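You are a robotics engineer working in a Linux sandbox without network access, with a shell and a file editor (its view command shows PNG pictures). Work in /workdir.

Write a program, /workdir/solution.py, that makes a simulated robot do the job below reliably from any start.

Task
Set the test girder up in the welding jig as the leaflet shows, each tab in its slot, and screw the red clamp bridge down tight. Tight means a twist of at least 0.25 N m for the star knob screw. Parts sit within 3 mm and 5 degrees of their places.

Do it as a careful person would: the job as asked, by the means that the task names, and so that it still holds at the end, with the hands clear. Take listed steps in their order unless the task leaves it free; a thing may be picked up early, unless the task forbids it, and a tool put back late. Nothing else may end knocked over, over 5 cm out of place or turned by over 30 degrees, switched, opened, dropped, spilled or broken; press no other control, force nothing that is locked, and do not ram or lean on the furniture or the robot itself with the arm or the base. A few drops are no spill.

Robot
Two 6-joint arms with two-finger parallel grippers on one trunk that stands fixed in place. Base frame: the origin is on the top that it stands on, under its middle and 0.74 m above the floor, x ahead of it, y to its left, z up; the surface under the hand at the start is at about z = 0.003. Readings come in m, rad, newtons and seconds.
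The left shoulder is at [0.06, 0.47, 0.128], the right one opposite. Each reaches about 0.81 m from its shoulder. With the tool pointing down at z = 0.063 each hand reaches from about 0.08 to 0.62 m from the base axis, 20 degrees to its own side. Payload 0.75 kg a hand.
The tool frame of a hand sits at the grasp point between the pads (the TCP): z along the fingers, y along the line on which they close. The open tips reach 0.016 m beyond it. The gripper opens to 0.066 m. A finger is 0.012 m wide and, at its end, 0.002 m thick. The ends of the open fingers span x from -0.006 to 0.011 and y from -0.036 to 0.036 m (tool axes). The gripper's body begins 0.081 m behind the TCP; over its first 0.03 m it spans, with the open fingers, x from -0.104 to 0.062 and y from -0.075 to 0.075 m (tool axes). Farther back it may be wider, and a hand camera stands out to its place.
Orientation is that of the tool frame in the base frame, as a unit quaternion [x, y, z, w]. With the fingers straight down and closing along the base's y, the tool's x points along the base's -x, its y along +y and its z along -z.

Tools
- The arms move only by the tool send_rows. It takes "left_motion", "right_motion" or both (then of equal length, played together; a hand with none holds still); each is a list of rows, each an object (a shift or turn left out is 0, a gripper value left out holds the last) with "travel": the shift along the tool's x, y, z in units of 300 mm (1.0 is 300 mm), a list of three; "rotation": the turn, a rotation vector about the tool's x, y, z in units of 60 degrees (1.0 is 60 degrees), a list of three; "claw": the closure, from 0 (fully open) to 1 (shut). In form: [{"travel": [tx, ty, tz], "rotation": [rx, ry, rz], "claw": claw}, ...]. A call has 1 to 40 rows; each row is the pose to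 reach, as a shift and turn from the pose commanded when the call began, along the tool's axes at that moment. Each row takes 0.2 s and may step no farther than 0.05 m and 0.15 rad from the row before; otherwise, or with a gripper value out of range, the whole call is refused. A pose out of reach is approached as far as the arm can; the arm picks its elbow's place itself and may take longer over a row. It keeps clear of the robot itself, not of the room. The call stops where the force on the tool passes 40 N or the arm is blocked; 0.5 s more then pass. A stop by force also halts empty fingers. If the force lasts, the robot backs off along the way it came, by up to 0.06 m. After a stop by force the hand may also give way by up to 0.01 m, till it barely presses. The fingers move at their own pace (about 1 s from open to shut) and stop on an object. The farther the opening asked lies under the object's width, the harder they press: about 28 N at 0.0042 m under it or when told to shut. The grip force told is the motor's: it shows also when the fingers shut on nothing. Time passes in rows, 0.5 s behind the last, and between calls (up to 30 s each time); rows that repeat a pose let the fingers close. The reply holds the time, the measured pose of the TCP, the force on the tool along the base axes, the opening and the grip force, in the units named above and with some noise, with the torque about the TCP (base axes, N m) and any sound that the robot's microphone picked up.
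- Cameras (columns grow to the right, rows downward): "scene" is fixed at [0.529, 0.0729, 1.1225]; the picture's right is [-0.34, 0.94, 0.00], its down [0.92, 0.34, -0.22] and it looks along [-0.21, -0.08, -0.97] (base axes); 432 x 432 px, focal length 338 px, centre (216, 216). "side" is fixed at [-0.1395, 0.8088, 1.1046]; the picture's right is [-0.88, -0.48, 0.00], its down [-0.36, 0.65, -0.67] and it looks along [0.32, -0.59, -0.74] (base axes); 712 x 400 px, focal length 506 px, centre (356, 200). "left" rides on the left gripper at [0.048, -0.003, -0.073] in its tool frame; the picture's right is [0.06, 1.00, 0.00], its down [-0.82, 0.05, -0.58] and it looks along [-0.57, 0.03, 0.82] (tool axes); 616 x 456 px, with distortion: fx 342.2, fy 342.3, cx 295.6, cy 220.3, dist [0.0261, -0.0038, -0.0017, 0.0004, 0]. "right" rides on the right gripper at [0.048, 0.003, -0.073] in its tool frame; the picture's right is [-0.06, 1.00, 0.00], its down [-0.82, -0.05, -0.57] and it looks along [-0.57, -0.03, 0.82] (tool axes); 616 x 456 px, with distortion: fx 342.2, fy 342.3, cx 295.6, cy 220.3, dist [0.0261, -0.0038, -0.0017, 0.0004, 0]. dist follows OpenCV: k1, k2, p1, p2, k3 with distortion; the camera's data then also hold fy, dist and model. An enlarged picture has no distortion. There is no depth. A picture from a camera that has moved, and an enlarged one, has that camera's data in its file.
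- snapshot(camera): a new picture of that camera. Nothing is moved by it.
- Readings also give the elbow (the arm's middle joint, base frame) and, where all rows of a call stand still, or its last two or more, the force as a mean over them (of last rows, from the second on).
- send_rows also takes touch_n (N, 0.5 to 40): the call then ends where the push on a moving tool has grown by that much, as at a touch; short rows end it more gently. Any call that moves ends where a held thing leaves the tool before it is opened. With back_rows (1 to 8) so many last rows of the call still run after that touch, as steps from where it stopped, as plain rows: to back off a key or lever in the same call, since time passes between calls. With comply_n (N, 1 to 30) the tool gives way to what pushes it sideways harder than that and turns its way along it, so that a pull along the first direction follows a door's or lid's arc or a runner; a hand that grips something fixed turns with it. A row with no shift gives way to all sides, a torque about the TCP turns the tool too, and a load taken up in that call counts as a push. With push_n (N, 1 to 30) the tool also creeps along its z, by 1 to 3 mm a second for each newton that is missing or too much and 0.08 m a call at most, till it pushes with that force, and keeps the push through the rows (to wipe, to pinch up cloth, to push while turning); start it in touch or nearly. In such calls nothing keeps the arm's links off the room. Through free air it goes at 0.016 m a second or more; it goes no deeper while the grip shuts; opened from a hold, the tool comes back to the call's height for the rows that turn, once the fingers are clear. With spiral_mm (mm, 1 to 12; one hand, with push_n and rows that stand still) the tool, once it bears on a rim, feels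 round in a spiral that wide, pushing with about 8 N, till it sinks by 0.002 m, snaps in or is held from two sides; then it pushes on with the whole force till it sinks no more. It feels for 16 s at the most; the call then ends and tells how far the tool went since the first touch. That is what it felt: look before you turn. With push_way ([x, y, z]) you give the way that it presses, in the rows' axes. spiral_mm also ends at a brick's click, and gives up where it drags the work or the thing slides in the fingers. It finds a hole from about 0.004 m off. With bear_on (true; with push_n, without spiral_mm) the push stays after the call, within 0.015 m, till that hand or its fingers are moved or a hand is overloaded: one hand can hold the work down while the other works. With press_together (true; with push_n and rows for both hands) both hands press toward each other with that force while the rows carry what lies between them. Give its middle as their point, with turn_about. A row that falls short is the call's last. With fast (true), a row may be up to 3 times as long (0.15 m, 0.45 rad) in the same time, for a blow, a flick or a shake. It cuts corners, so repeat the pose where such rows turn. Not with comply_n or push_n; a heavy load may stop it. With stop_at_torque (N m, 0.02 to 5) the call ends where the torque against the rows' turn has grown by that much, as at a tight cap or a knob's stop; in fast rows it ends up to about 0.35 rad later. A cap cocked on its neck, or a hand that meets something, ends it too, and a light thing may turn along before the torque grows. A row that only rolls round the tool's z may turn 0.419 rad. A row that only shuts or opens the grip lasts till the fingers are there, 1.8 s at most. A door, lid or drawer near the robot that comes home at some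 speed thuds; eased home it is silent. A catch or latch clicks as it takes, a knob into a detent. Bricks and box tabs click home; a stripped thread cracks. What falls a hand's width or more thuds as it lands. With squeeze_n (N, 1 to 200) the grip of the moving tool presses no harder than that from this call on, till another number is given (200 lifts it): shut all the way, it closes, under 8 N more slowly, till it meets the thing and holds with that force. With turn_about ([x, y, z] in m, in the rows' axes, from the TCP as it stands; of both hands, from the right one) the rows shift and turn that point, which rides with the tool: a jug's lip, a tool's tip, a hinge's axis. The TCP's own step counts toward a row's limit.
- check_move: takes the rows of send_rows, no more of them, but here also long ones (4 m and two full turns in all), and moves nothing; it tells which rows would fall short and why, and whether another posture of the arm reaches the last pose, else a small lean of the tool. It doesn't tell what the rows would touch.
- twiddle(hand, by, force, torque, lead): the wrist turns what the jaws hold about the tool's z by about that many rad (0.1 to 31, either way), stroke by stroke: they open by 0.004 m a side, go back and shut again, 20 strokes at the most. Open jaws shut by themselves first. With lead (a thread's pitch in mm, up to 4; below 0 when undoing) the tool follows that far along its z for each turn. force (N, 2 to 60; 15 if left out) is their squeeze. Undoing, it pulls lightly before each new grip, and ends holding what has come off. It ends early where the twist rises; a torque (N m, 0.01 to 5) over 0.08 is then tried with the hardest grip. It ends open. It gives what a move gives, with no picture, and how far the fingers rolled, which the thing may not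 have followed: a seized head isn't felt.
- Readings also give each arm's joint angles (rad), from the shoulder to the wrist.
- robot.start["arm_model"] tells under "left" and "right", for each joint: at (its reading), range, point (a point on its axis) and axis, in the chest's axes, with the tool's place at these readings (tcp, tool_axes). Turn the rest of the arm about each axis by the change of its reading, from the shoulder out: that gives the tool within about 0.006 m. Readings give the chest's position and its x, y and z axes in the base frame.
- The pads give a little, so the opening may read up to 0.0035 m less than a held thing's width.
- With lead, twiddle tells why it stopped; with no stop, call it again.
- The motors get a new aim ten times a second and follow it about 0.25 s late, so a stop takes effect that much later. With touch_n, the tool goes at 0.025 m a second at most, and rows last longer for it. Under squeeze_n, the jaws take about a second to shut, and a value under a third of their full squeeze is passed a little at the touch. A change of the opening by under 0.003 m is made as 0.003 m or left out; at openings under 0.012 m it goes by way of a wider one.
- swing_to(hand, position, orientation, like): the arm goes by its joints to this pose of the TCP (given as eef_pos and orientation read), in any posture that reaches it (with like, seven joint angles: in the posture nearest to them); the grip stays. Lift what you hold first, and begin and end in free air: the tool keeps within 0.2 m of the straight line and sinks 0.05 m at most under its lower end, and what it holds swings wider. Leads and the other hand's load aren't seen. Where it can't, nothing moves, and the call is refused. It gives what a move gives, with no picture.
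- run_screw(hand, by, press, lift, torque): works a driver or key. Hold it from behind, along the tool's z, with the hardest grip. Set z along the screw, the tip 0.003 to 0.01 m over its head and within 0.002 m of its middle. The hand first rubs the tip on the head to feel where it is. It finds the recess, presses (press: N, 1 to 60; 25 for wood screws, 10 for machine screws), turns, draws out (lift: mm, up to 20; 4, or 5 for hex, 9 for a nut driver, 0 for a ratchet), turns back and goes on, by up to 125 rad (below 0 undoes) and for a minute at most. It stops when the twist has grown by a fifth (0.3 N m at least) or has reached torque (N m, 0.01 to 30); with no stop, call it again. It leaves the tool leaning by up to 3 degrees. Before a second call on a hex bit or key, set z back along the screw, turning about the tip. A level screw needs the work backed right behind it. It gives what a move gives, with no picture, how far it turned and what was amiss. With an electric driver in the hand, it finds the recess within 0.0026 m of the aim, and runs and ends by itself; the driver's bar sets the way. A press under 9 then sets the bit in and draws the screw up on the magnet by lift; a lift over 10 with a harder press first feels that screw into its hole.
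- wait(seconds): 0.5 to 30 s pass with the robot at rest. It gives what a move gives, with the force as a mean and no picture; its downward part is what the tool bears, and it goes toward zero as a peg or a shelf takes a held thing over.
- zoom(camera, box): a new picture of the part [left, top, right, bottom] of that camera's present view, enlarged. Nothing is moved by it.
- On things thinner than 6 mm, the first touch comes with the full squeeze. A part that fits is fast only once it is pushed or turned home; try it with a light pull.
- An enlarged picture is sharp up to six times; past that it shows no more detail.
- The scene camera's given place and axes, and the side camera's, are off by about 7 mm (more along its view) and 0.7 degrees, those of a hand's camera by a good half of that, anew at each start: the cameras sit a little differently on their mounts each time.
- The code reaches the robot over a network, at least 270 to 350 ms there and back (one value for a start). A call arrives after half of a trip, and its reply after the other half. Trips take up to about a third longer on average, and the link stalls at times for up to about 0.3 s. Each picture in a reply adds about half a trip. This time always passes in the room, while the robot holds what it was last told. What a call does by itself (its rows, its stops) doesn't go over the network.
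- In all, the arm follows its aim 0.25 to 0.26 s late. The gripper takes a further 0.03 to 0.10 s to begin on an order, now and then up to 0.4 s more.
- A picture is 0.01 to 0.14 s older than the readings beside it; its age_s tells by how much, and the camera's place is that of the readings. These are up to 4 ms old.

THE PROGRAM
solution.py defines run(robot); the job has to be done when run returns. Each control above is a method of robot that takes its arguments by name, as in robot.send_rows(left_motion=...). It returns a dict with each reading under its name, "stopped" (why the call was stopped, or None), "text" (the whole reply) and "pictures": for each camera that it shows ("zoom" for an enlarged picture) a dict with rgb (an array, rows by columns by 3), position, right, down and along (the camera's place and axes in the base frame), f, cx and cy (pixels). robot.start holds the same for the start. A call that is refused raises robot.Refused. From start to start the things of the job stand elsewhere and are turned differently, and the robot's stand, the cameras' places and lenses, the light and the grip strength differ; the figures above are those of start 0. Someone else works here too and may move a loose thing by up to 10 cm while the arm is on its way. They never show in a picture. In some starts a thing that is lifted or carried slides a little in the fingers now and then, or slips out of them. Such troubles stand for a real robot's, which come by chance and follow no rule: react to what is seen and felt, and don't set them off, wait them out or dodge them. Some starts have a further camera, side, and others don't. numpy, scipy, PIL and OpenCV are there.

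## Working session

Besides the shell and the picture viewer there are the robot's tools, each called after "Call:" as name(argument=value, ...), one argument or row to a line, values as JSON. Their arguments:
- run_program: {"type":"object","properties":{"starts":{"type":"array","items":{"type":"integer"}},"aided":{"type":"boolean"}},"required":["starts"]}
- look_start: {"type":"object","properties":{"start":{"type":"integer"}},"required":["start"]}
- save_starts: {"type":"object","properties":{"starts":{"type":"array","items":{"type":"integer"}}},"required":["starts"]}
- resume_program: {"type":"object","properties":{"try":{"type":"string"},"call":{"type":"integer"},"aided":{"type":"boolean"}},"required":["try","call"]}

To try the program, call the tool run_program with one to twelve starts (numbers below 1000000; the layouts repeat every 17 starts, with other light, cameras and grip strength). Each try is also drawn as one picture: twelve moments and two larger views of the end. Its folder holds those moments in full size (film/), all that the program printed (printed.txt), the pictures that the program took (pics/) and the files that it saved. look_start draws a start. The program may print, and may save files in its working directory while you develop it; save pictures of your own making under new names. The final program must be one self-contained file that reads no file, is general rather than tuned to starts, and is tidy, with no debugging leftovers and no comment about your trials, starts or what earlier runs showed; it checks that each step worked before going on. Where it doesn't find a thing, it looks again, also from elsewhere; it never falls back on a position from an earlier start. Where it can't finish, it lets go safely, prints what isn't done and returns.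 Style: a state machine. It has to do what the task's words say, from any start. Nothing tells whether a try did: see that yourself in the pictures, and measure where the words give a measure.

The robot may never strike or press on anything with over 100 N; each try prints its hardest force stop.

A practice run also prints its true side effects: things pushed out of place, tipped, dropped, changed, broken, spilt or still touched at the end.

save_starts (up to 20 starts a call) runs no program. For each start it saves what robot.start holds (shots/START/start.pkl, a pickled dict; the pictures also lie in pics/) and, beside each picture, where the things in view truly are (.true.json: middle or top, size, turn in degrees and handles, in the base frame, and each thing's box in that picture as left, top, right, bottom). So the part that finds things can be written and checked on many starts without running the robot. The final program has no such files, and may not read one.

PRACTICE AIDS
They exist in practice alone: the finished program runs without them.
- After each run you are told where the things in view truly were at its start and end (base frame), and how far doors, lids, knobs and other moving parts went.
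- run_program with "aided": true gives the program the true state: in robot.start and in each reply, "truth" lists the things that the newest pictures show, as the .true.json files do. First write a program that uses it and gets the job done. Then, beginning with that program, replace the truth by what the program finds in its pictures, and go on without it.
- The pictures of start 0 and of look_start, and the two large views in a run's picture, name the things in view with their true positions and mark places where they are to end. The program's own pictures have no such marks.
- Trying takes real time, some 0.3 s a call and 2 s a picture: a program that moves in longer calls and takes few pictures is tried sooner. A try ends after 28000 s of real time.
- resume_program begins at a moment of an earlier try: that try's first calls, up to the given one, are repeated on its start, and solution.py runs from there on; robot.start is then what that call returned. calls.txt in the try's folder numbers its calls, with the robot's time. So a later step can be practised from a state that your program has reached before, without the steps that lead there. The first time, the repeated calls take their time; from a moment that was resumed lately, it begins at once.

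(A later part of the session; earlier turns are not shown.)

```bash
cd /workdir; cat src/f_world.py
```

```text
from e_arm import *  # dev

# ---------------------------------------------------------------- what is known of the table

NEEDED = {DISC: 6, STUD: 1, BOTTOM_FLANGE: 1, WEB: 1, STIFFENER: 4, END_PLATE: 2, TOP_FLANGE: 1, BRIDGE: 1, SCREW: 2}
TABLE, TABLE_RADIUS, TABLE_SIDE = np.array([0.3, 0.0, 0.0]), 0.85, 0.62
UPRIGHT_PLATES = (WEB, STIFFENER, END_PLATE)
LIKELY_JOINTLY, LIKELY, SURE = 0.33, 0.4, 0.56
SCREW_STANDS = 103


class Part(Body):
    """A part with the covariance of its pose; `seat` is its place in the jig once it sits there.

    It is `doubtful` as long as it has only been made out poorly, or in an odd pose.
    """

    def __init__(self, kind, at, cov):
        super().__init__(kind.shape, at, kind.name)
        self.kind, self.cov, self.seat, self.failures, self.doubtful = kind, cov, None, [], False

    @property
    def spot(self):
        return apply(self.pose, self.kind.spot)

    def twin_near(self, at):
        return self.kind.twin_near(self.pose, at)

    def spinless(self, cov):
        """A covariance without the turn that leaves a round part as it is, but for that of its lobes."""
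        axis = np.r_[0, 0, 0, self.pose[:3, 2]] * self.kind.round
        keep = np.eye(6) - np.outer(axis, axis)
        return keep @ cov @ keep + np.outer(axis, axis) * (self.kind.spin / 2) ** 2

    def loose(self, shift, turn):
        return self.spinless(spread(shift, turn))

    def near(self, cov, odds=0):
        """A guess at its pose: a pose, a covariance about the spot and the logarithm of the odds against it."""
        return self.pose, cov, odds

    def wobble(self, at, lean=0.0):
        """The covariance, about the spot, of the play that the part has in its seat."""
        lean = lean or (0.8 if self.kind in UPRIGHT_PLATES else 0.1)
        play = spread((0.6, 0.6, 0.15), (lean, lean / 3, 0.4), at[:3, :3])
        return self.spinless(repivot(play, at[:3, 3], apply(at, self.kind.spot)))

    def stands(self, at):
        """Guesses at how it stands in a seat: squarely, or, for a plate, tipped to either side."""
        tips = [at @ pose(turn=tipped(X, lean)) for lean in (-10, 10) if self.kind in UPRIGHT_PLATES]
        return [(at, self.wobble(at), 0)] + [(tip, self.wobble(tip, 2.5), 6) for tip in tips]

    @property
    def leans(self):
        return bool(self.seat) and angle(self.pose[:3, 2], Z) > 1 * DEG


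class Gate:
    """A shift from a seat at which a part is lined up to within `play`; a seated part may `guide` it."""

    def __init__(self, shift, play, guide=None):
        self.shift, self.play, self.guide = np.array(shift, float) * MM, play * MM, guide


class Seat:
    """A place for a part on a body, or on the table, with the gates on the way in."""

    def __init__(self, kind, on, local, gates=(), cost=0.0):
        self.kind, self.on, self.local, self.gates, self.cost = kind, on, local, gates, cost

    @property
    def pose(self):
        return self.local if self.on is None else self.on.pose @ self.local


OVER_HOLE, OVER_SLOT = Gate((0, 0, 25), 0.8), Gate((0, 0, 10), 0.6, BOTTOM_FLANGE)


def leaflet_steps(jig):
    """The seats of each step of the leaflet."""
    return [[Seat(DISC, jig, at(*hole), [OVER_HOLE]) for hole in DISC_HOLES],
            [Seat(STUD, jig, at(*STUD_HOLE), [OVER_HOLE])],
            [Seat(BOTTOM_FLANGE, jig, at(), [Gate((0, 0, 20), 1.2)])],
            [Seat(WEB, jig, at(z=6, turn=ALONG), [OVER_SLOT])],
            [Seat(STIFFENER, jig, at(x, y, 6), [Gate((x, 0, 14), 4), Gate((x / 4, 0, 11), 1.5, BOTTOM_FLANGE),
                                                Gate((x / 40, 0, 10), 0.6, BOTTOM_FLANGE)])
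             for x, y, *_ in STIFFENER_SLOTS],
            [Seat(END_PLATE, jig, at(x, y, 6), [Gate((0, y / 18, 24), 2.5), OVER_SLOT]) for x, y, *_ in END_SLOTS],
            [Seat(TOP_FLANGE, jig, at(z=66), [Gate((0, 0, 10), 0.6, WEB)])],
            [Seat(BRIDGE, jig, at(), [Gate((0, 0, 11), 0.7, TOP_FLANGE)])],
            [Seat(SCREW, jig, at(x, y, 94), [Gate((0, 0, 93), 0.8, BRIDGE), Gate((0, 0, 7), 0.8)]) for x, y in INSERTS]]


def slid_to(level, at):
    """A level pose, shifted and turned in its plane to come nearest to another one."""
    return nudged(level, gap(level, at) * (1, 1, 0, 0, 0, 1))


def along_ray(eye, point, size):
    ray = np.r_[unit(point - eye) * size * MM, 0, 0, 0]
    return np.outer(ray, ray)


def levelled(at, eye, middle, height):
    """A fixture's pose slid along the line of sight through its middle to the height, and set level."""
    point = apply(at, middle)
    point = eye + (point - eye) * (height + middle[2] - eye[2]) / (point[2] - eye[2])
    return yawed(point, math.atan2(at[1, 0], at[0, 0])) @ pose(-middle)


class World:
    """The fixtures and the parts. The jig fixes the frame: it is taken to stand level where it was first seen."""

    def __init__(self, feet):
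        self.pole = Body(POLE, np.eye(4))
        self.stand = [self.pole] + feet
        self.jig = self.rack = self.block = self.leaflet = None
        self.parts, self.steps = [], []

    @property
    def fixtures(self):
        return [body for body in (self.jig, self.rack, self.block) if body]

    def bodies(self, *without):
        known = self.fixtures + [self.leaflet] * bool(self.leaflet) + self.stand + self.parts
        return [body for body in known if body not in without]

    def missing(self, kind):
        return NEEDED[kind] - sum(part.kind is kind for part in self.parts)

    def find_jig(self, view):
        pairs = ring_pairs(view)
        if pairs:
            model, seen = (p[:, :2] @ (1, 1j) for p in (pairs[0], view.on_level(pairs[1], JIG_TOP)))
            turn = np.angle(np.vdot(model - model.mean(), seen - seen.mean()))
            place = seen.mean() - np.exp(1j * turn) * model.mean()
            self.jig = Body(JIG, yawed((place.real, place.imag, JIG_TOP), turn), "jig")
            self.steps = leaflet_steps(self.jig)

    def anchor(self, view, fixture):
        """Correct a view's pose and covariance by a fixture and what sits in it; returns whether that worked."""
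        bodies = [fixture] + [p for p in self.parts if p.seat and p.kind is not SCREW and fixture is self.jig]
        fit = align([view], bodies, self.bodies(*bodies), fixture.middle, view.doubt_at(fixture.middle))
        if fit.amount < 12 or fit.support < 0.3:
            return False
        view.pose = fit.unmoved(view.pose)
        view.cov = repivot(fit.cov, fit.pivot, view.eye)
        return True

    def track(self, views, part, *guesses):
        """Fit a part to views from the likeliest of some guesses.

        Returns whether the views bear it out, or None where they show too little of it.
        """
        others = self.bodies(part)
        taken = [explained(view, others) for view in views]
        guesses = [(at @ spin, cov, odds + 2 * bool(spin[0, 1])) for at, cov, odds in guesses for spin in part.kind.spins]
        fits = [(align(views, [Body(part.shape, at)], others, apply(at, part.kind.spot), cov, taken), at, odds)
                for at, cov, odds in guesses]
        if fits[0][0].extent < 12:
            return None
        fit, at, _ = max(fits, key=lambda entry: entry[0].merit - entry[2])
        if fit.support < 0.38:
            return False
        part.pose, part.cov = fit.moved(at), fit.cov + part.loose(0.15, 0.3)
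        if len(views) == 1:
            part.cov += along_ray(views[0].eye, part.spot, 8 * norm(part.spot - views[0].eye))
        return True

    def check_seated(self, views, *kinds):
        """Measure how the seated parts of some kinds lie within their play, and whether a plate has tipped."""
        for part in [part for kind in kinds for part in self.seated(kind)]:
            square = slid_to(part.seat.pose, part.pose)
            guesses = [part.near(part.wobble(part.pose, 2.5))] * part.leans + part.stands(square)
            if self.track(views, part, *guesses) and angle(part.pose[:3, 2], Z) < 4 * DEG:
                part.pose = slid_to(square, part.pose)

    def find_fixtures(self, view):
        self.block = self.block or self.find_fixture(view, BLOCK, "block", (-110, -40, 26), WOOD, 0.25)
        self.leaflet = self.leaflet or self.find_fixture(view, LEAFLET, "leaflet", (9, -90, 16), BLACK, 0.3, 1.0)
        if not self.rack:
            self.rack = self.find_fixture(view, RACK, "rack", (50, 100, 10), WOOD, 0.15)
            self.parts += [Part(kind, self.rack.pose @ place, None) for kind, place in RACK_PLACES if self.rack]

    def find_missing(self, view, centre=TABLE, radius=TABLE_RADIUS):
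        for kind in (BRIDGE, STUD, DISC, SCREW, BOTTOM_FLANGE, TOP_FLANGE, WEB, END_PLATE, STIFFENER):
            if self.missing(kind) and (self.rack or kind.shape.paint != PLAIN):
                self.parts += self.find([view], kind, centre, radius)

    def find_fixture(self, view, shape, name, spot, paint, least, swing=math.pi):
        spot, others = np.array(spot) * MM, self.bodies()
        rests, best = [(yawed((0, 0, 0), -swing) @ pose(-spot * (1, 1, 0)), 2 * swing)], (least, None)
        for guess in hunt(view, shape, spot, rests, TABLE, TABLE_RADIUS, others, paint, most=6):
            body = Body(shape, guess)
            cov = spread((4, 4, 1), (0.5, 0.5, 2)) + along_ray(view.eye, body.middle, 6)
            fit = align([view], [body], others, body.middle, cov)
            body = Body(shape, levelled(fit.moved(guess), view.eye, spot, 0), name)
            if fit.support > best[0] and fit.amount > 25 and room([body], self.fixtures, 0) > -5 * MM:
                best = (fit.support, body)
        return best[1]

    def sockets(self, kind):
        """The poses of a part that stands in a hole."""
        jig = [self.jig.pose @ at(*hole) for hole in JIG_HOLES]
        block = [[self.block.pose @ at(*hole) for hole in holes] if self.block else []
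                 for holes in (BLOCK_HOLES, SCREW_HOLES)]
        if kind not in (DISC, STUD, SCREW):
            return [self.rack.pose @ place for owner, place in RACK_PLACES if owner is kind and self.rack]
        if kind is SCREW:
            return [hole @ at(z=SCREW_STANDS - hole[2, 3] / MM) for hole in block[1]] + [
                hole @ at(z=SCREW_STANDS - 30) for hole in jig]
        return jig + block[0]

    def berths(self, part, toward, least=20 * MM):
        """Free places where a part can wait on its way toward a point, the cheapest first."""
        kind, seats = part.kind, []
        if kind in (DISC, STUD):
            seats += [Seat(kind, self.jig, at(*hole), [OVER_HOLE]) for hole in JIG_HOLES]
            seats += [Seat(kind, self.block, at(*hole), [OVER_HOLE]) for hole in BLOCK_HOLES if self.block]
        elif kind is SCREW and self.block:
            seats += [Seat(kind, self.block, at(x, y, SCREW_STANDS), [Gate((0, 0, 44), 0.8)]) for x, y, _ in SCREW_HOLES]
        elif kind is BRIDGE and self.block:
            seats += [Seat(kind, self.block, at(x, y, z, ALONG), cost=1.5) for x, z in ((-5, 46), (-170, 26))
                      for y in (-60, -90)]
        elif self.rack:
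            places = [place for owner, place in RACK_PLACES if owner is kind]
            places += [at(159, y, 10, ALONG) for y in (-45, 45) if kind is STIFFENER]
            seats += [Seat(kind, self.rack, place, [Gate((0, 0, 20), 0.6)]) for place in places]
        others = [other for other in self.parts if other is not part]
        seats = [seat for seat in seats if all(Body(kind.shape, seat.pose).distance(o, 5 * MM) > 4 * MM for o in others)]
        rng, obstacles, spots = np.random.default_rng(len(part.failures)), self.bodies(part), []
        rests = [rest for rest, _ in kind.rests if kind is BRIDGE or len(kind.rests) == 1 or rest[2, 2] < 0.9]
        for _ in range(600):
            place = (rng.uniform(0.1, 0.5), rng.uniform(-0.42, 0.42) * rng.choice((0.3, 1)), 0)
            spot = yawed(place, rng.uniform(0, 2 * math.pi)) @ rests[max(0, rng.integers(-2, len(rests)))]
            if len(spots) < 60 and room([Body(kind.shape, shifted(spot, Z * 20 * MM))], obstacles, 19 * MM) > 18 * MM \
                    and all(Body(kind.shape, spot).distance(o, 19 * MM) > 18 * MM for o in obstacles):
                spots.append(Seat(kind, None, spot, cost=1.5 if spot[2, 2] > -0.9 else 6))
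        for seat in seats + spots:
            seat.cost += norm(seat.pose[:3, 3] - toward) + norm(seat.pose[:3, 3] - part.place)
        return sorted((seat for seat in seats + spots if norm(seat.pose[:3, 3] - part.place) >= least),
                      key=lambda seat: seat.cost)

    def open_seats(self):
        """The empty seats of the leaflet's first step that is not done."""
        taken = [part.seat for part in self.parts]
        return next(filter(None, ([seat for seat in step if seat not in taken] for step in self.steps)), [])

    def seated(self, kind):
        return [part for part in self.parts if part.seat and part.kind is kind]

    def guided(self, seat, guide):
        """A seat's pose, moved as far as the seated part of the guiding kind is off its own seat."""
        for part in self.seated(guide):
            return slid_to(seat.pose, slid_to(part.seat.pose, part.pose) @ inv(part.seat.pose) @ seat.pose)
        return seat.pose

    def claim(self, part):
        """Count a part as seated if it sits in an open seat; a plate may be tipped there."""
        for seat in self.open_seats():
            if seat.kind is part.kind and not part.seat:
                home = self.guided(seat, seat.gates[-1].guide)
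                at = part.twin_near(home)
                step = gap(np.eye(4), inv(home) @ at)
                tipped_over = part.kind in UPRIGHT_PLATES and 4 * DEG < abs(step[3]) < 16 * DEG
                if norm(step[:2]) < 2.3 * MM and abs(step[2]) < 2.3 * MM and norm(step[3 + tipped_over:]) < 4.2 * DEG:
                    part.seat, part.pose = seat, at if tipped_over else slid_to(home, at)
        return bool(part.seat)

    def settle(self, part, eye):
        """Slide a part along the line of sight until it lies on whatever is under it."""
        ray = (eye - part.spot) / (eye[2] - part.spot[2])
        part.pose = shifted(part.pose, -ray * part.bottom)
        for _ in range(40):
            if room([part], self.fixtures, 0) > -3.5 * MM:
                break
            part.pose = shifted(part.pose, ray * 2 * MM)

    def guesses(self, view, kind, centre, radius, most):
        """Poses that a part may have by one view, each with whether it would stand in a hole."""
        others, levels = self.bodies(), (0, 0.028) if view.near else (0,)
        lying = hunt(view, kind.shape, kind.spot, kind.rests, centre, radius, others, levels=levels, most=9 + 3 * most)
        leaning = hunt(view, kind.shape, kind.spot, kind.propped, centre, radius, others, levels=levels[-1:], most=8)
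        guesses = [(guess, False) for guess in lying + leaning if abs(guess[1, 3] - self.jig.place[1]) < TABLE_SIDE]
        for socket in self.sockets(kind):
            colours = view.colours(view.project(apply(socket, kind.shape.filling)))
            if norm((socket[:3, 3] - centre)[:2]) < radius and view.shows(kind.shape.paint, colours).mean() > 0.35:
                guesses += [(socket @ spin, True) for spin in kind.spins]
        return guesses

    def find(self, views, kind, centre=TABLE, radius=TABLE_RADIUS, most=None):
        """Parts of a kind that some views show near a place and that are not known yet, the surest first."""
        others, most, several = self.bodies(), most or self.missing(kind), len(views) > 1
        taken, scored = [explained(view, others) for view in views], []

        def lay(part, seen, shift, turn, depth=0):
            part.cov = part.loose(shift, turn) + along_ray(seen[0].eye, part.spot, depth)
            fit = align(seen, [part], others, part.spot, part.cov)
            part.pose = fit.moved(part.pose)
            return fit

        for view in views:
            for guess, standing in self.guesses(view, kind, centre, radius, most):
                part = Part(kind, guess, None)
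                play = (2, 4 if kind is SCREW else 1) if standing else (3, (5, 5, 7), 10)
                fit = lay(part, [view], *play)
                if several and fit.support > 0.3:
                    lay(part, sorted(views, key=lambda each: each is not view), *(play if standing else (1, 6, 12)))
                usual = standing or (kind.shape.paint != PLAIN and np.allclose(guess[2, :3], kind.rests[0][0][2, :3]))
                merit = credit(views, part, others, taken) * (1 + 0.1 * usual - 0.02 * fit.strain * (not several))
                part.doubtful = not several and (merit < SURE or not usual)
                if not standing and not view.near:
                    self.settle(part, view.eye)
                scored.append((merit, part))
        scored.sort(key=lambda entry: -entry[0])
        for (_, part), turn in itertools.product(scored[:4 * several], [np.eye(4), *kind.lookalikes]):
            part = Part(kind, part.pose @ turn, None)
            lay(part, views, 2, 4)
            scored.append((credit(views, part, others, taken), part))
        found = []
        for merit, part in sorted(scored, key=lambda entry: -entry[0]):
            if merit < (LIKELY_JOINTLY if several else LIKELY) or len(found) == most:
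                break
            sight = unit(part.spot - views[0].eye)
            if all((several or norm(np.cross(sight, other.spot - views[0].eye)) > 16 * MM)
                   and part.distance(other, 0) > -5 * MM and norm(part.spot - other.spot) > 5 * MM
                   for other in found + self.parts):
                part.merit = merit  # dev
                found.append(part)
        return found

    def refind(self, views, part, *radii):
        """Look for a known part anew, farther and farther round where it was; returns whether it is found."""
        self.parts.remove(part)
        found = next(filter(None, (self.find(views, part.kind, part.spot, radius, 1) for radius in radii)), None)
        self.parts.append(part)
        if found:
            part.pose, part.cov = found[0].pose, found[0].cov
            self.follow(views, part, part.near(part.cov))
        return bool(found)

    def review(self, view, part):
        """Find a part again in a near view, and correct its neighbours; returns whether it is there."""
        resting = spread((2, 2, 0.7), (1.5, 1.5, 3))
        for other in self.parts:
            if other is not part and not other.seat and other.distance(part, 0.08) < 0.08:
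                self.follow([view], other, other.near(resting if other.shape.paint == PLAIN else other.loose(2, 3)))
        if part.shape.paint == PLAIN:
            return self.follow([view], part, part.near(resting), part.near(part.loose(3, 4), 5))
        return self.refind([view], part, 0.03, 0.15)

    def follow(self, views, part, *guesses):
        """Track a loose part; where it lies on the bare table, that tells how far off it is."""
        seen = self.track(views, part, *guesses)
        if seen and abs(part.bottom) < 7 * MM and all(part.distance(body, 3 * MM) == 3 * MM for body in self.fixtures):
            self.settle(part, views[0].eye)
        return seen
```

```bash
cd /workdir; cat src/g_plan.py
```

```text
from f_world import *  # dev

# ---------------------------------------------------------------- ways through the air

LEVERS = np.array([0.7, 0.7, 0.5, 0.25, 0.3, 0.15])
CRUISE = 70 * MM


def clearance(arm, q, obstacles, most, width=None):
    """How far an arm with what it holds is from the obstacles and from itself, up to `most`."""
    *hand, forearm, upper = arm.bodies(q, width)
    hand += [Body(arm.load.shape, hand[-1].pose @ arm.hold)] if arm.load else []
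    most = room([forearm, upper], [body for body in obstacles if body is not arm.foot], most)
    return room(hand, obstacles + [upper], most)


def route(arm, goal, obstacles, keep):
    """Joint waypoints to the goal that stay `keep` from the obstacles, less near both ends; None if none is found."""
    def height(q):
        tool = arm.tool(q)
        return min(tool[2, 3] - 16 * MM, Body(arm.load.shape, tool @ arm.hold).bottom if arm.load else 1)

    ends = np.array([(clearance(arm, q, obstacles, keep), height(q)) for q in (arm.q, goal)])
    if ends[1, 0] < 2 * MM:
        return None

    def spare(q):
        away = np.linalg.norm((q - np.array([arm.q, goal])) * LEVERS, axis=1)
        needed, floor = np.minimum((ends - 3 * MM + 0.15 * away[:, None]).min(0), (keep, CRUISE))
        return min(clearance(arm, q, obstacles, needed + 50 * MM) - needed, height(q) - floor)

    def free(a, b):
        share, length = 0.0, np.abs(b - a) @ LEVERS + 1e-9
        while share < 1:
            left = spare(a + (b - a) * share)
            if left < 0:
                return False
            share += (left + 8 * MM) / length
        return True

    def raised(q, by):
        return q - np.array([0, by, 0, 0, -by * (q[4] < 1.5), 0])

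    rng, known = np.random.default_rng(0), {}
    nodes = [arm.q, goal]
    fresh = [raised(q, by) for q in (arm.q, goal, (arm.q + goal) / 2) for by in (0.12, 0.3, 0.55)]
    fresh += [arm.solve(arm.tool(q) @ pose(-Z * back)) for q in (arm.q, goal) for back in (0.05, 0.12)]
    for _ in range(4):
        nodes += [q for q in fresh if q is not None and arm.margin(q) > 0.03 and spare(q) > 0]
        scaled = np.array(nodes) * LEVERS
        lengths = np.linalg.norm(scaled[:, None] - scaled, axis=2) + 0.04
        for _ in range(60):
            for (i, j), is_free in known.items():
                lengths[i, j] = lengths[j, i] = lengths[i, j] * is_free
            before = dijkstra(lengths, indices=1, return_predecessors=True)[1]
            if before[0] < 0:
                break
            path = [0]
            while path[-1] != 1:
                path.append(before[path[-1]])
            for leg in zip(path, path[1:]):
                if leg not in known:
                    known[leg] = free(nodes[leg[0]], nodes[leg[1]])
                if not known[leg]:
                    break
            else:
                return [nodes[i] for i in path[1:]]
        fresh = [raised(arm.q + (goal - arm.q) * rng.random(), 0.6 * rng.random()) + rng.normal(size=6) * 0.3
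                 for _ in range(20)]
    return None


# ---------------------------------------------------------------- places to look from

def outlooks(arm, target, distances, elevations, rolls=(0, 180)):
    """Joint readings at which the hand's camera has the target between and beyond the fingers."""
    out = []
    for distance, elevation, azimuth, roll in itertools.product(distances, elevations, range(0, 360, 20), rolls):
        turn = rot(Z * azimuth * DEG) @ rot(Y * (90 + elevation) * DEG)
        eye = target - turn[:, 2] * distance
        turn = turn @ rot(Z * roll * DEG) @ rot(Y * 24 * DEG)
        q = arm.solve(pose(eye - turn @ arm.eye[:3, 3], turn), 0.12, False)
        if q is not None and abs(q[3]) < 2:
            out.append(q)
    return out


def vantage(arm, options, merit, subject, obstacles, keep, hiders=None):
    """Of the options with room for the arm, the best by its merit times the share of the subject in sight."""
    best, lens = (0, None), arm.lens
    for bound, q in sorted(((merit(q), q) for q in options), key=lambda entry: -entry[0]):
        if bound <= best[0]:
            break
        if clearance(arm, q, obstacles, keep, OPEN) >= keep:
            lens.pose = arm.camera(q)
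            lens.blind = arm.fingers(lens.pose @ inv(arm.eye), OPEN)
            points = edge_rows(lens, [subject])[:, :3]
            points = points[::len(points) // 60 + 1]
            share = lens.sees(points, obstacles if hiders is None else hiders).mean()
            best = max(best, (bound * min(1.0, share / 0.75) ** 2, q), key=lambda entry: entry[0])
    return best[1]


# ---------------------------------------------------------------- picking and placing

# The bridge may be taken a little askew where there is no other way; it comes square as the fingers close.
SKEWS = [nudged(np.eye(4), np.r_[0, 0, 0, X * skew * DEG], PINCH / 2) for skew in (0, -7, 7, -13, 13)]


class Stance:
    """One arm at a part with one grip: how wide it opens, how far it backs off and how far it lifts."""

    def __init__(self, arm, grip, local, at, q, cost):
        self.arm, self.grip, self.local, self.at, self.tool, self.q = arm, grip, local, at, at @ local, q
        stretch, upward_gaze = max(0.0, 1.25 - q[2]), max(0.0, self.tool[2, :3] @ arm.eye[:3, 2] + 0.55)
        self.cost = (cost + grip.cost / 2 + 0.05 / arm.margin(q) + 0.2 * q[3] ** 2 + 0.03 * q[5] ** 2
                     + 10 * stretch ** 2 + 3 * upward_gaze)
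        self.opening = self.back = self.rise = None

    def vet(self, body, obstacles, slack):
        """Work out the ways in and out; returns what tight room adds to the cost, or None where there is none."""
        arm, tool, width = self.arm, self.tool, self.grip.width
        if room(arm.fingers(tool, width), obstacles, 0) < -slack or not self.arm_fits(tool, obstacles + [body]):
            return None
        for play in np.array([9, 6, 4, 2.5]) * MM:
            self.opening = min(OPEN, width + 2 * play)
            self.back = not arm.guarded(self.q, self.opening) and self.way_out(body, obstacles, slack, play / 3)
            if self.back:
                break
        else:
            return None
        for self.rise in np.arange(20, 150, 10) * MM:
            lifted = shifted(tool, Z * self.rise)
            fingers = arm.fingers(lifted, width)
            if room(fingers, obstacles, 2 * MM) < 2 * MM - slack or not self.arm_fits(lifted, obstacles):
                return None
            if room(fingers + [Body(body.shape, shifted(body.pose, Z * self.rise))], obstacles, 13 * MM) > 12 * MM:
                return (9 * MM / play - 1) * 0.6
        return None

    def arm_fits(self, tool, obstacles):
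        q = self.arm.solve(tool, min(0.04, self.arm.margin(self.q) / 2), False)
        if q is None or np.abs(q - self.q).max() > 1 or self.arm.guarded(q, self.grip.width):
            return False
        palm, *limbs = self.arm.links(q)[1]
        return (room([palm], obstacles + limbs[1:], 8 * MM) >= 8 * MM
                and room(limbs, [body for body in obstacles if body is not self.arm.foot], 12 * MM) >= 12 * MM)

    def way_out(self, body, obstacles, slack, needed):
        """How far the open hand backs off till it is well clear, or None."""
        for back in np.array([0, 8, 18, 30, 45, 60, 80, 100]) * MM:
            tool = self.tool @ pose(-Z * back)
            free = room(self.arm.fingers(shifted(tool, Z * (3 * MM + slack)), self.opening), obstacles, 16 * MM)
            own = room(self.arm.fingers(tool, self.opening), [body], 16 * MM) if back else 0
            if free < needed or own < 0 or (back > 40 * MM and not self.arm_fits(tool, obstacles + [body])):
                return None
            if back > 40 * MM and min(free, own) > 15 * MM:
                return back
        return None


class Site:
    """A pose of a part, with the stances for it; they are vetted only when they are asked for.

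    Stances are chosen with room to spare, which a `lenient` site does not ask for.
    """

    def __init__(self, kind, at, holds, obstacles, seat, lenient):
        self.body, self.obstacles, self.seat = Body(kind.shape, at), obstacles, seat
        self.slack, margin = (4 * MM, 0.025) if lenient else (0.3 * MM, 0.06)
        self.options, self.vetted = {}, {}
        skews = SKEWS if kind is BRIDGE and not seat else SKEWS[:1]
        for arm, grip in holds:
            stances = []
            for twin, skew in itertools.product(kind.twins, skews):
                local = twin @ grip.tool @ skew
                tool = at @ local
                q = arm.solve(tool, margin, False) if tool[2, 2] < 0.1 + 0.1 * lenient else None
                if q is not None:
                    stances.append(Stance(arm, grip, local, at, q, 14 * abs(skew[1, 2])))
            if stances:
                self.options[arm, grip] = sorted(stances, key=lambda stance: stance.cost)

    def stance(self, hold):
        if hold not in self.vetted:
            best = None
            for stance in self.options.get(hold, ()):
                if best and stance.cost >= best.cost:
                    break
                extra = stance.vet(self.body, self.obstacles, self.slack)
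                if extra is not None:
                    stance.cost += extra
                    best = stance if not best or stance.cost < best.cost else best
            self.vetted[hold] = best
        return self.vetted[hold]

    def shortlist(self, arm):
        """A few of an arm's best stances."""
        holds = sorted((hold for hold in self.options if hold[0] is arm), key=lambda hold: self.options[hold][0].cost)
        return list(itertools.islice(filter(None, map(self.stance, holds)), 8))


class Move:
    """One carrying of a part to a seat; `cost` includes the moves that have to follow.

    It has no stance to `place` the part as long as that has yet to be handed over.
    """

    def __init__(self, part, pick, place, seat, cost):
        self.part, self.pick, self.place, self.seat, self.cost = part, pick, place, seat, cost


def cheapest_move(part, start, end, limit=math.inf):
    """The cheapest move between two sites, or None where there is none under the limit."""
    best = None
    bounds = {hold: start.options[hold][0].cost + end.options[hold][0].cost + part.failures.count(hold)
              for hold in start.options if hold in end.options}
    for hold in sorted(bounds, key=bounds.get):
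        if bounds[hold] >= limit:
            break
        if end.stance(hold) and start.stance(hold):
            cost = start.stance(hold).cost + end.stance(hold).cost + part.failures.count(hold)
            if cost < limit:
                best, limit = Move(part, start.stance(hold), end.stance(hold), end.seat, cost), cost
    return best


# ---------------------------------------------------------------- from hand to hand

HANDOVER, HANDOVER_BACK = 6, 70 * MM


def handover_opening(grip):
    return min(OPEN, grip.width + 13 * MM)


def finger_gap(*grips):
    """How near the fingers of two hands at one part come while either opens and backs off; 0 if a palm is in the way."""
    least = 9 * MM
    for back, (still, moving) in itertools.product(np.array([0, 0.2, 0.4, 0.7, 1]) * HANDOVER_BACK, (grips, grips[::-1])):
        tools = shifted(still.tool, Z), shifted(moving.tool, Z) @ pose(-Z * back)
        fingers = Arm.fingers(tools[0], still.width), Arm.fingers(tools[1], handover_opening(moving))
        least = room(*fingers, least)
        palms = [Body(PALM, tool) for tool in tools]
        if least < 3 * MM or room(palms[:1], palms[1:] + fingers[1], 12 * MM) < 12 * MM:
            return 0.0
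    return least


@functools.cache
def beside(kind, giver, taker):
    """The cost and the tool's pose on the part with which a second grip best joins the first one, or None."""
    best = (math.inf, None)
    tools = [twin @ taker.tool for twin in kind.twins]
    spreads = np.array([angle(giver.tool[:3, 2], tool[:3, 2]) for tool in tools]) / DEG
    costs = ((spreads - 115) / 60) ** 2
    for i in np.argsort(costs):
        least = spreads[i] > 60 and costs[i] < best[0] - 0.2 and finger_gap(giver, Grip(tools[i], taker.width, 0))
        if least:
            best = min(best, (costs[i] + (9 * MM / least - 1), tools[i]), key=lambda entry: entry[0])
    return None if best[1] is None else best


class Handover:
    """The grip with which the other hand takes a part, and its stance at the seat unless it hands the part back."""

    def __init__(self, cost, grip, local, place):
        self.cost, self.grip, self.local, self.place = cost, grip, local, place


def cheapest_handover(part, arm, grip, places, limit=math.inf):
    """The first of one or two hand-overs that lead from an arm's grip to one of some stances, or None."""
    best = None
    square = [middle for middle in part.kind.grips if np.abs(middle.tool[:3, 2]).max() > 0.999]
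    for place in sorted(places, key=lambda place: place.cost + HANDOVER * (place.arm is arm)):
        for grips in [[middle, place.grip] for middle in square] if place.arm is arm else [[place.grip]]:
            cost = place.cost + sum(HANDOVER + each.cost / 2 for each in grips)
            cost += sum(failed is grips[0] for _, failed in part.failures)
            for giver, taker in zip([grip] + grips, grips):
                cost += (cost < limit and beside(part.kind, giver, taker) or [math.inf])[0]
            if cost < limit:
                local = beside(part.kind, grip, grips[0])[1]
                best, limit = Handover(cost, grips[0], local, None if place.arm is arm else place), cost
    return best


# ---------------------------------------------------------------- the next move

class Planner:
    """Chooses the next move: straight to a seat, by way of a berth or the other hand, or to get a thing out of the way."""

    RELAY = 4

    def __init__(self, world, arms):
        self.world, self.arms = world, arms

    def site(self, part, seat=None, without=(), holds=None, lenient=False):
        """Where a part lies, or a seat for it; it has no stances while a loose thing is in the part's own way."""
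        at, obstacles = seat.pose if seat else part.pose, self.world.bodies(part, *without)
        loose = [other for other in self.world.parts if not other.seat and other in obstacles]
        passage = [Body(part.shape, shifted(at, Z * height * MM)) for height in (0 if seat else 8, 16, 30)]
        if any(body.distance(other, 0) < (0 if seat else -2.5 * MM) for body in passage for other in loose):
            holds = []
        elif holds is None:
            arms = [arm for arm in self.arms if norm(at[:3, 3] - arm.chain.shoulder) < 0.85]
            holds = list(itertools.product(arms, part.kind.grips))
        return Site(part.kind, at, holds, obstacles, seat, lenient)

    def again(self, part, seat):
        start, end = self.site(part), self.site(part, seat)
        move = cheapest_move(part, start, end)
        return self.handed(part, start, end, move.cost if move else math.inf) or move

    def direct(self, parts, seats, without=()):
        best, ends = None, {}
        for part in parts:
            start = self.site(part, None, without)
            for seat in seats:
                near = norm(part.place - seat.pose[:3, 3]) < 0.15
                if near or seat not in ends:
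                    end = self.site(part, seat, without)
                    ends.update({} if near else {seat: end})
                best = cheapest_move(part, start, end if near else ends[seat], best.cost if best else math.inf) or best
        return best

    def handed(self, part, start, end, limit):
        """The cheapest move between two sites in which the part changes hands, or None."""
        best = None
        if limit > HANDOVER + 2:
            places = [place for arm in self.arms for place in end.shortlist(arm)]
            for pick in sorted((pick for arm in self.arms for pick in start.shortlist(arm)), key=lambda pick: pick.cost):
                cost = pick.cost + part.failures.count((pick.arm, pick.grip))
                onward = cheapest_handover(part, pick.arm, pick.grip, places, limit - cost)
                if onward:
                    limit = cost + onward.cost
                    best = Move(part, pick, None, end.seat, limit)
        return best

    def relayed(self, part, start, end, limit, without):
        """The first of two moves that bring a part from one site to another by way of a berth, or None."""
        best = None
        for berth in self.world.berths(part, end.body.place):
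            if berth.cost + self.RELAY + 1 > limit:
                break
            site = self.site(part, berth, without)
            spare = limit - berth.cost - self.RELAY
            last = cheapest_move(part, site, end, spare)
            first = last and cheapest_move(part, start, site, spare - last.cost)
            if first:
                first.cost += last.cost + berth.cost + self.RELAY
                best, limit = first, first.cost
        return best

    def toward(self, parts, seats, without=()):
        """The cheapest first move of one of the parts toward one of the seats."""
        best = self.direct(parts, seats, without)
        if best and best.cost < self.RELAY + 2:
            return best
        pairs = sorted(itertools.product(parts, seats), key=lambda pair: norm(pair[0].place - pair[1].pose[:3, 3]))
        for part, seat in pairs:
            start, end = self.site(part, None, without), self.site(part, seat, without)
            if any(map(start.stance, start.options)) and any(map(end.stance, end.options)):
                best = self.handed(part, start, end, best.cost if best else math.inf) or best
                best = self.relayed(part, start, end, best.cost if best else math.inf, without) or best
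                if best:
                    break
        return best

    def aside(self, part, holds=None):
        """The cheapest move of a part to a berth off the jig."""
        start, best = self.site(part, holds=holds), None
        for berth in self.world.berths(part, part.place):
            if berth.on is not self.world.jig and (not best or berth.cost < best.cost):
                move = cheapest_move(part, start, self.site(part, berth, holds=holds))
                if move:
                    move.cost += berth.cost
                    best = move if not best or move.cost < best.cost else best
        return best

    def held(self, arm, grip, seats):
        """The cheapest move of what an arm holds, as it now lies in the fingers, to one of the seats."""
        hold, best = (arm, Grip(inv(arm.hold), grip.width, 0)), None
        for seat in seats:
            if not best or seat.cost < best[0]:
                place = self.site(arm.load, seat, holds=[hold], lenient=True).stance(hold)
                if place and (not best or seat.cost + place.cost < best[0]):
                    best = (seat.cost + place.cost, place, seat)
        return best and best[1:]

    def meeting(self, giver, taker, grip, handover):
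        """The stances of the giver and the taker for a hand-over in free air, or None."""
        part, jig, obstacles = giver.load, self.world.jig, self.world.bodies(giver.load)
        hands = {giver: (grip, inv(giver.hold)), taker: (handover.grip, handover.local)}
        left, right = (hands[arm][1][:3, 2] for arm in self.arms)
        frame = axes_from(right - left, left + right + 1e-3 * handover.local[:3, 0])
        places = []
        for tilt, pitch, *place in itertools.product((0, -20, 20), (180, 150, 120), (0.16, 0.24, 0.32, 0.4),
                                                     (-0.2, -0.1, 0, 0.1, 0.2), (0.15, 0.21, 0.28)):
            turn = tipped(X, tilt) @ tipped(Y, pitch) @ frame.T
            beyond = jig.shape.distance(apply(inv(jig.pose), [(*place[:2], 0.015)]), 0.1)
            places.append((pose(place - turn @ part.kind.spot, turn), 5 * place[2] - 15 * beyond))
        options = []
        for at, cost in places:
            joints = [arm.solve(at @ local, 0.1) for arm, (_, local) in hands.items()]
            if all(q is not None for q in joints):
                pair = [Stance(arm, *hands[arm], at, q, cost) for arm, q in zip(hands, joints)]
                options.append((pair[0].cost + pair[1].cost - cost, pair))

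        def fits(stance, other):
            arm, there = stance.arm, other.arm.bodies(other.q)
            stance.opening, stance.back = handover_opening(stance.grip), HANDOVER_BACK
            backed = arm.solve(stance.tool @ pose(-Z * stance.back))
            return backed is not None and np.abs(backed - stance.q).max() < 0.8 and all(
                min(clearance(arm, q, obstacles, 30 * MM), room(arm.bodies(q)[3:], there, 30 * MM)) == 30 * MM
                for q in (stance.q, backed))

        options.sort(key=lambda option: option[0])
        return next((pair for _, pair in options if fits(*pair) and fits(*pair[::-1])), None)

    def next_move(self, seats):
        loose = [part for part in self.world.parts if not part.seat]
        parts = [part for part in loose if part.kind is seats[0].kind]
        alike = [part for part in self.world.parts if part.seat and part.kind is seats[0].kind]
        move = self.toward(parts, seats)
        if move:
            return move
        wanted = parts + [Body(seat.kind.shape, shifted(seat.pose, Z * 30 * MM)) for seat in seats]
        gaps = {other: min(other.distance(body, 0.1) for body in wanted + [self.world.jig] if body is not other)
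                for other in loose}
        for other in sorted(gaps, key=gaps.get)[:4]:
            if gaps[other] < 0.1 and self.toward([part for part in parts if part is not other], seats, [other]):
                move = self.aside(other)
                if move:
                    return move
        return self.direct([part for part in alike if self.toward(parts, [part.seat], [part])], seats)
```

```bash
cd /workdir; cat src/h_crew.py
```

```text
from g_plan import *  # dev

# ---------------------------------------------------------------- both arms in the room

CEILING = Body(boxes(((-300, 900), (-900, 900), (0, 130)), grain=400), np.eye(4))
PATCH = Shape(PLAIN, 10)
PATCH.box((-55, 55), (-55, 55), (20, 40))
PATCH.done(60)


class Crew:
    """Gets the arms about and looks at things."""

    def __init__(self, robot):
        self.robot = robot
        self.arms = [Arm(robot, hand) for hand in HANDS]
        self.world = World([arm.foot for arm in self.arms])
        self.scene = None

    def other(self, arm):
        return self.arms[arm is self.arms[0]]

    def obstacles(self, arm):
        return self.world.bodies(arm.load) + self.other(arm).bodies()

    def travel(self, arm, q):
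        """Bring an arm to joint readings; the other one goes to rest if it is in the way."""
        if np.abs(arm.q - q).max() < 0.02:
            return
        other = self.other(arm)
        keep = (25 if min(len(a.sightings) for a in self.arms) > 3 else 55) * MM
        path = route(arm, q, self.obstacles(arm), keep)
        if not path and not other.load and q is not arm.rest:
            self.travel(other, other.rest)
        path = path or route(arm, q, self.obstacles(arm), keep) or route(arm, q, self.obstacles(arm), keep / 2)
        if not path:
            raise Trouble(f"there is no free way for the {arm.hand} arm")
        arm.untrim()
        arm.follow(path, 0.03 if arm.load else 0.04)

    def make_way(self, arm, joints):
        """Send the other arm to rest if it is empty and near any of these postures."""
        other = self.other(arm)
        there = [body for q in joints for body in arm.bodies(q)]
        if not other.load and clearance(other, other.q, there, 45 * MM) < 45 * MM:
            self.travel(other, other.rest)

    def scene_view(self):
        """A sharp view of the whole table from the fixed camera, with the arms out of the way."""
        for arm in self.arms:
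            self.travel(arm, arm.rest)
        whole = self.robot.snapshot(camera="scene")["pictures"]["scene"]
        view, tiles = View(whole), []
        half = min(view.width, view.height) // 6
        for x, y in itertools.product((0.1, 0.45), (-0.55, -0.2, 0.15, 0.5)):
            centre = np.clip(view.project(np.array([x, y, 0.0])), half, (view.width - half, view.height - half))
            box = [int(v) for v in np.r_[centre - half, centre + half]]
            tiles.append(self.robot.zoom(camera="scene", box=box)["pictures"]["zoom"])
        self.scene = self.from_afar(mosaic(whole, tiles, 3))
        return self.scene

    def from_afar(self, view):
        view.cov = spread((7, 7, 12), 0.7, view.pose[:3, :3])
        view.blind = [body for arm in self.arms for body in arm.bodies()]
        return view

    def overviews(self):
        """Views of the whole table, from one camera after another."""
        yield self.scene_view()
        yield self.scene_view()
        if "side" in self.robot.start["pictures"]:
            yield self.from_afar(View(self.robot.snapshot(camera="side")["pictures"]["side"]))
        for arm in self.arms:
            q = arm.solve(pose((0.3, arm.side * 0.2, 0.38), rot(Y * 150 * DEG)))
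            if q is not None:
                self.travel(arm, q)
                yield arm.look()

    def sight(self, arm, target, size=None):
        """A hand's view, with its pose and the arm's model corrected by the fixture nearest to the target."""
        view = arm.look(target if size else None, size)
        view.blind += self.other(arm).bodies()
        world, below = self.world, [np.r_[target[:2], 5 * MM]]
        fixtures = sorted(world.fixtures, key=lambda body: body.shape.distance(apply(inv(body.pose), below), 1))
        if np.trace(view.cov[:3, :3]) > (8 * MM) ** 2:
            fixtures = fixtures[:1]
            self.place_by_rings(view)
        for fixture in fixtures:
            if world.anchor(view, fixture):
                if not arm.load:
                    arm.learn(view, view.cov + spread(0.8, 0.2) * (fixture is not world.jig))
                arm.trim(view)
                break
        if arm.load:
            arm.load.pose = view.pose @ inv(arm.eye) @ arm.hold
        return view

    def place_by_rings(self, view):
        jig = self.world.jig
        pairs = ring_pairs(view, jig.pose)
        if pairs:
            fit = fit_points(view, apply(jig.pose, pairs[0]), pairs[1], view.eye, view.cov)
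            view.pose, view.cov = fit.unmoved(view.pose), 4 * fit.cov + spread(1, 0.3)

    def look_at(self, arm, subject, merit, distances, elevations, obstacles=(), stay=True):
        """Bring a hand's camera to the best place from which it sees the subject; returns whether there is one."""
        options = outlooks(arm, subject.middle, distances, elevations) + [arm.q] * stay
        q = vantage(arm, options, merit, subject, self.obstacles(arm) + list(obstacles), 35 * MM)
        if q is not None:
            self.travel(arm, q)
            if arm.width < OPEN - 4 * MM:
                arm.spread_fingers(OPEN)
        return q is not None

    def nearest_arms(self, point):
        return sorted(self.arms, key=lambda arm: norm(point - arm.chain.shoulder))

    def surround(self, point):
        """Views of a place from three sides."""
        place, views = Body(PATCH, pose(point * (1, 1, 0))), []

        def merit(q):
            way = arm.camera(q)[:3, 3] - place.middle
            apart = min([angle(way, view.eye - place.middle) for view in views] + [1.0])
            return (apart > 0.4) * apart ** 3 * math.exp(-0.4 * norm((q - arm.q) * LEVERS) - 0.3 * abs(q[3]))

        for arm in np.repeat(self.nearest_arms(point), 3):
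            if len(views) < 3 and self.look_at(arm, place, merit, (0.27, 0.33), (40, 55), stay=False):
                views.append(self.sight(arm, place.middle, 0.25))
        return views

    def examine(self, part, pick=None):
        """Find a part again from near by, if possible near the stance that picks it; returns whether it is there."""
        arms = [pick.arm, self.other(pick.arm)] if pick else self.nearest_arms(part.spot)
        faces, seen = unit(1 / part.shape.half), False

        def merit(q):
            broadside = min(1.0, np.abs(unit(arm.camera(q)[:3, 3] - part.spot) @ part.pose[:3, :3]) @ faces / 0.5)
            effort = 0.7 * norm((q - near) * LEVERS) + 0.3 * abs(q[5] - near[5]) + 0.5 * abs(q[3])
            return broadside ** 2 * math.exp(-effort)

        for arm in () if part.doubtful and part.shape.paint == PLAIN else arms:
            near = pick.q if pick and arm is pick.arm else arm.q
            if self.look_at(arm, part, merit, (0.24, 0.3), (40, 55, 70)):
                seen = self.world.review(self.sight(arm, part.spot), part)
                break
        part.doubtful = False
        if not seen and not self.world.refind(self.surround(part.spot), part, 0.13):
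            self.world.parts.remove(part)
        return part in self.world.parts

    def settle_doubts(self):
        """Examine the doubtful parts; returns whether all of them were there."""
        return all([self.examine(part) for part in self.world.parts[:] if part.doubtful])

    def watch(self, arm, subject, postures):
        """Bring the other hand's camera to where it sees the subject from the side on which the fingers close."""
        observer, closing = self.other(arm), arm.tool(postures[0])[:3, 1]
        own = unit(subject.middle - arm.camera(postures[0])[:3, 3])

        def merit(q):
            ray = subject.middle - observer.camera(q)[:3, 3]
            aspect = 0.3 * norm(np.cross(own, unit(ray))) ** 2 + (closing @ unit(ray)) ** 2
            effort = 0.25 * norm((q - observer.q) * LEVERS) + 0.1 * abs(q[3]) + 0.15 * (q is not observer.q)
            return aspect / max(norm(ray), 0.26) * math.exp(-effort)

        self.look_at(observer, subject, merit, (0.26, 0.33, 0.42), (25, 38, 52),
                     [body for q in postures for body in arm.bodies(q)])

    def sweep(self, kinds, hint):
        """Search the table with the hands' cameras until no part of these kinds is missing, the likely places first."""
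        world = self.world
        across = world.jig.place[1] + np.arange(-0.55, 0.56, 0.05)
        cells = np.array(list(itertools.product(np.arange(0, 0.71, 0.05), across, [35 * MM])))
        weight = 1.0 + 4 * ~self.scene.sees(cells, world.bodies())
        for fixture in world.fixtures:
            weight += 3 * fixture.hides(self.scene.eye, cells * (1, 1, 0))
        for body in world.stand + [world.leaflet] * bool(world.leaflet):
            weight *= ~body.hides(body.middle + Z, cells * (1, 1, 0.3))
        if world.block:
            weight *= 1 + 4 * (np.linalg.norm(cells - world.block.middle, axis=1) < 0.4)
        if hint is not None:
            weight *= 1 + 50 * np.exp(-np.linalg.norm((cells - hint)[:, :2], axis=1) / 0.08)
        apart = np.linalg.norm(cells[:, None] - cells, axis=2)
        while weight.any() and any(map(world.missing, kinds)):
            cell = (np.exp(-(apart / 0.09) ** 2) @ weight * (weight > 0)).argmax()
            for arm in self.nearest_arms(cells[cell]):
                if self.look_at(arm, Body(DISC.shape, pose(cells[cell])),
                                lambda q: math.exp(-0.5 * norm((q - arm.q) * LEVERS) - 0.5 * abs(q[3])),
                                (0.3, 0.36), (50, 70), stay=False):
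                    view = self.sight(arm, cells[cell])
                    world.find_missing(view, cells[cell], 0.22)
                    weight[view.sees(cells, world.bodies()) & (apart[cell] < 0.17)] = 0
                    break
            weight[apart[cell] < 0.06] = 0

    def calibrate(self, arm):
        """Learn an arm's faults from views of the jig, each taken where its camera's pose is least known."""
        for roll in (0, 1.2, -1.2):
            self.travel(arm, np.r_[arm.rest[:5], roll])
            if arm.learn_fingers():
                break
        else:
            raise Trouble(f"the {arm.hand} camera does not make out its fingers")
        jig, views = self.world.jig, []
        options = outlooks(arm, jig.place, (0.27, 0.36), (45, 65, 85), (0, 60, 120, 180, 240, 300))
        options = [q for q in options if room(arm.bodies(q)[:3], [CEILING], 30 * MM) >= 30 * MM]
        noise = np.linalg.inv(spread(1, 0.3))

        def merit(q):
            if not arm.sightings:
                return math.exp(-abs(q[3]) - 0.2 * abs(q[5])) * arm.camera(q)[2, 3]
            return np.linalg.slogdet(np.eye(6) + arm.doubt(q) @ noise)[1] * math.exp(-0.1 * norm((q - arm.q) * LEVERS))

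        for _ in range(12):
            q = vantage(arm, options, merit, jig, self.obstacles(arm), 60 * MM)
            if q is None or len(arm.sightings) >= 6:
                break
            options = [option for option in options if np.abs(option - q).max() > 0.25]
            self.travel(arm, q)
            known = len(arm.sightings)
            view = self.sight(arm, jig.place)
            views += [view] * (len(arm.sightings) > known)
        if len(views) < 4:
            raise Trouble(f"the {arm.hand} camera does not make out the jig")
        return views
```

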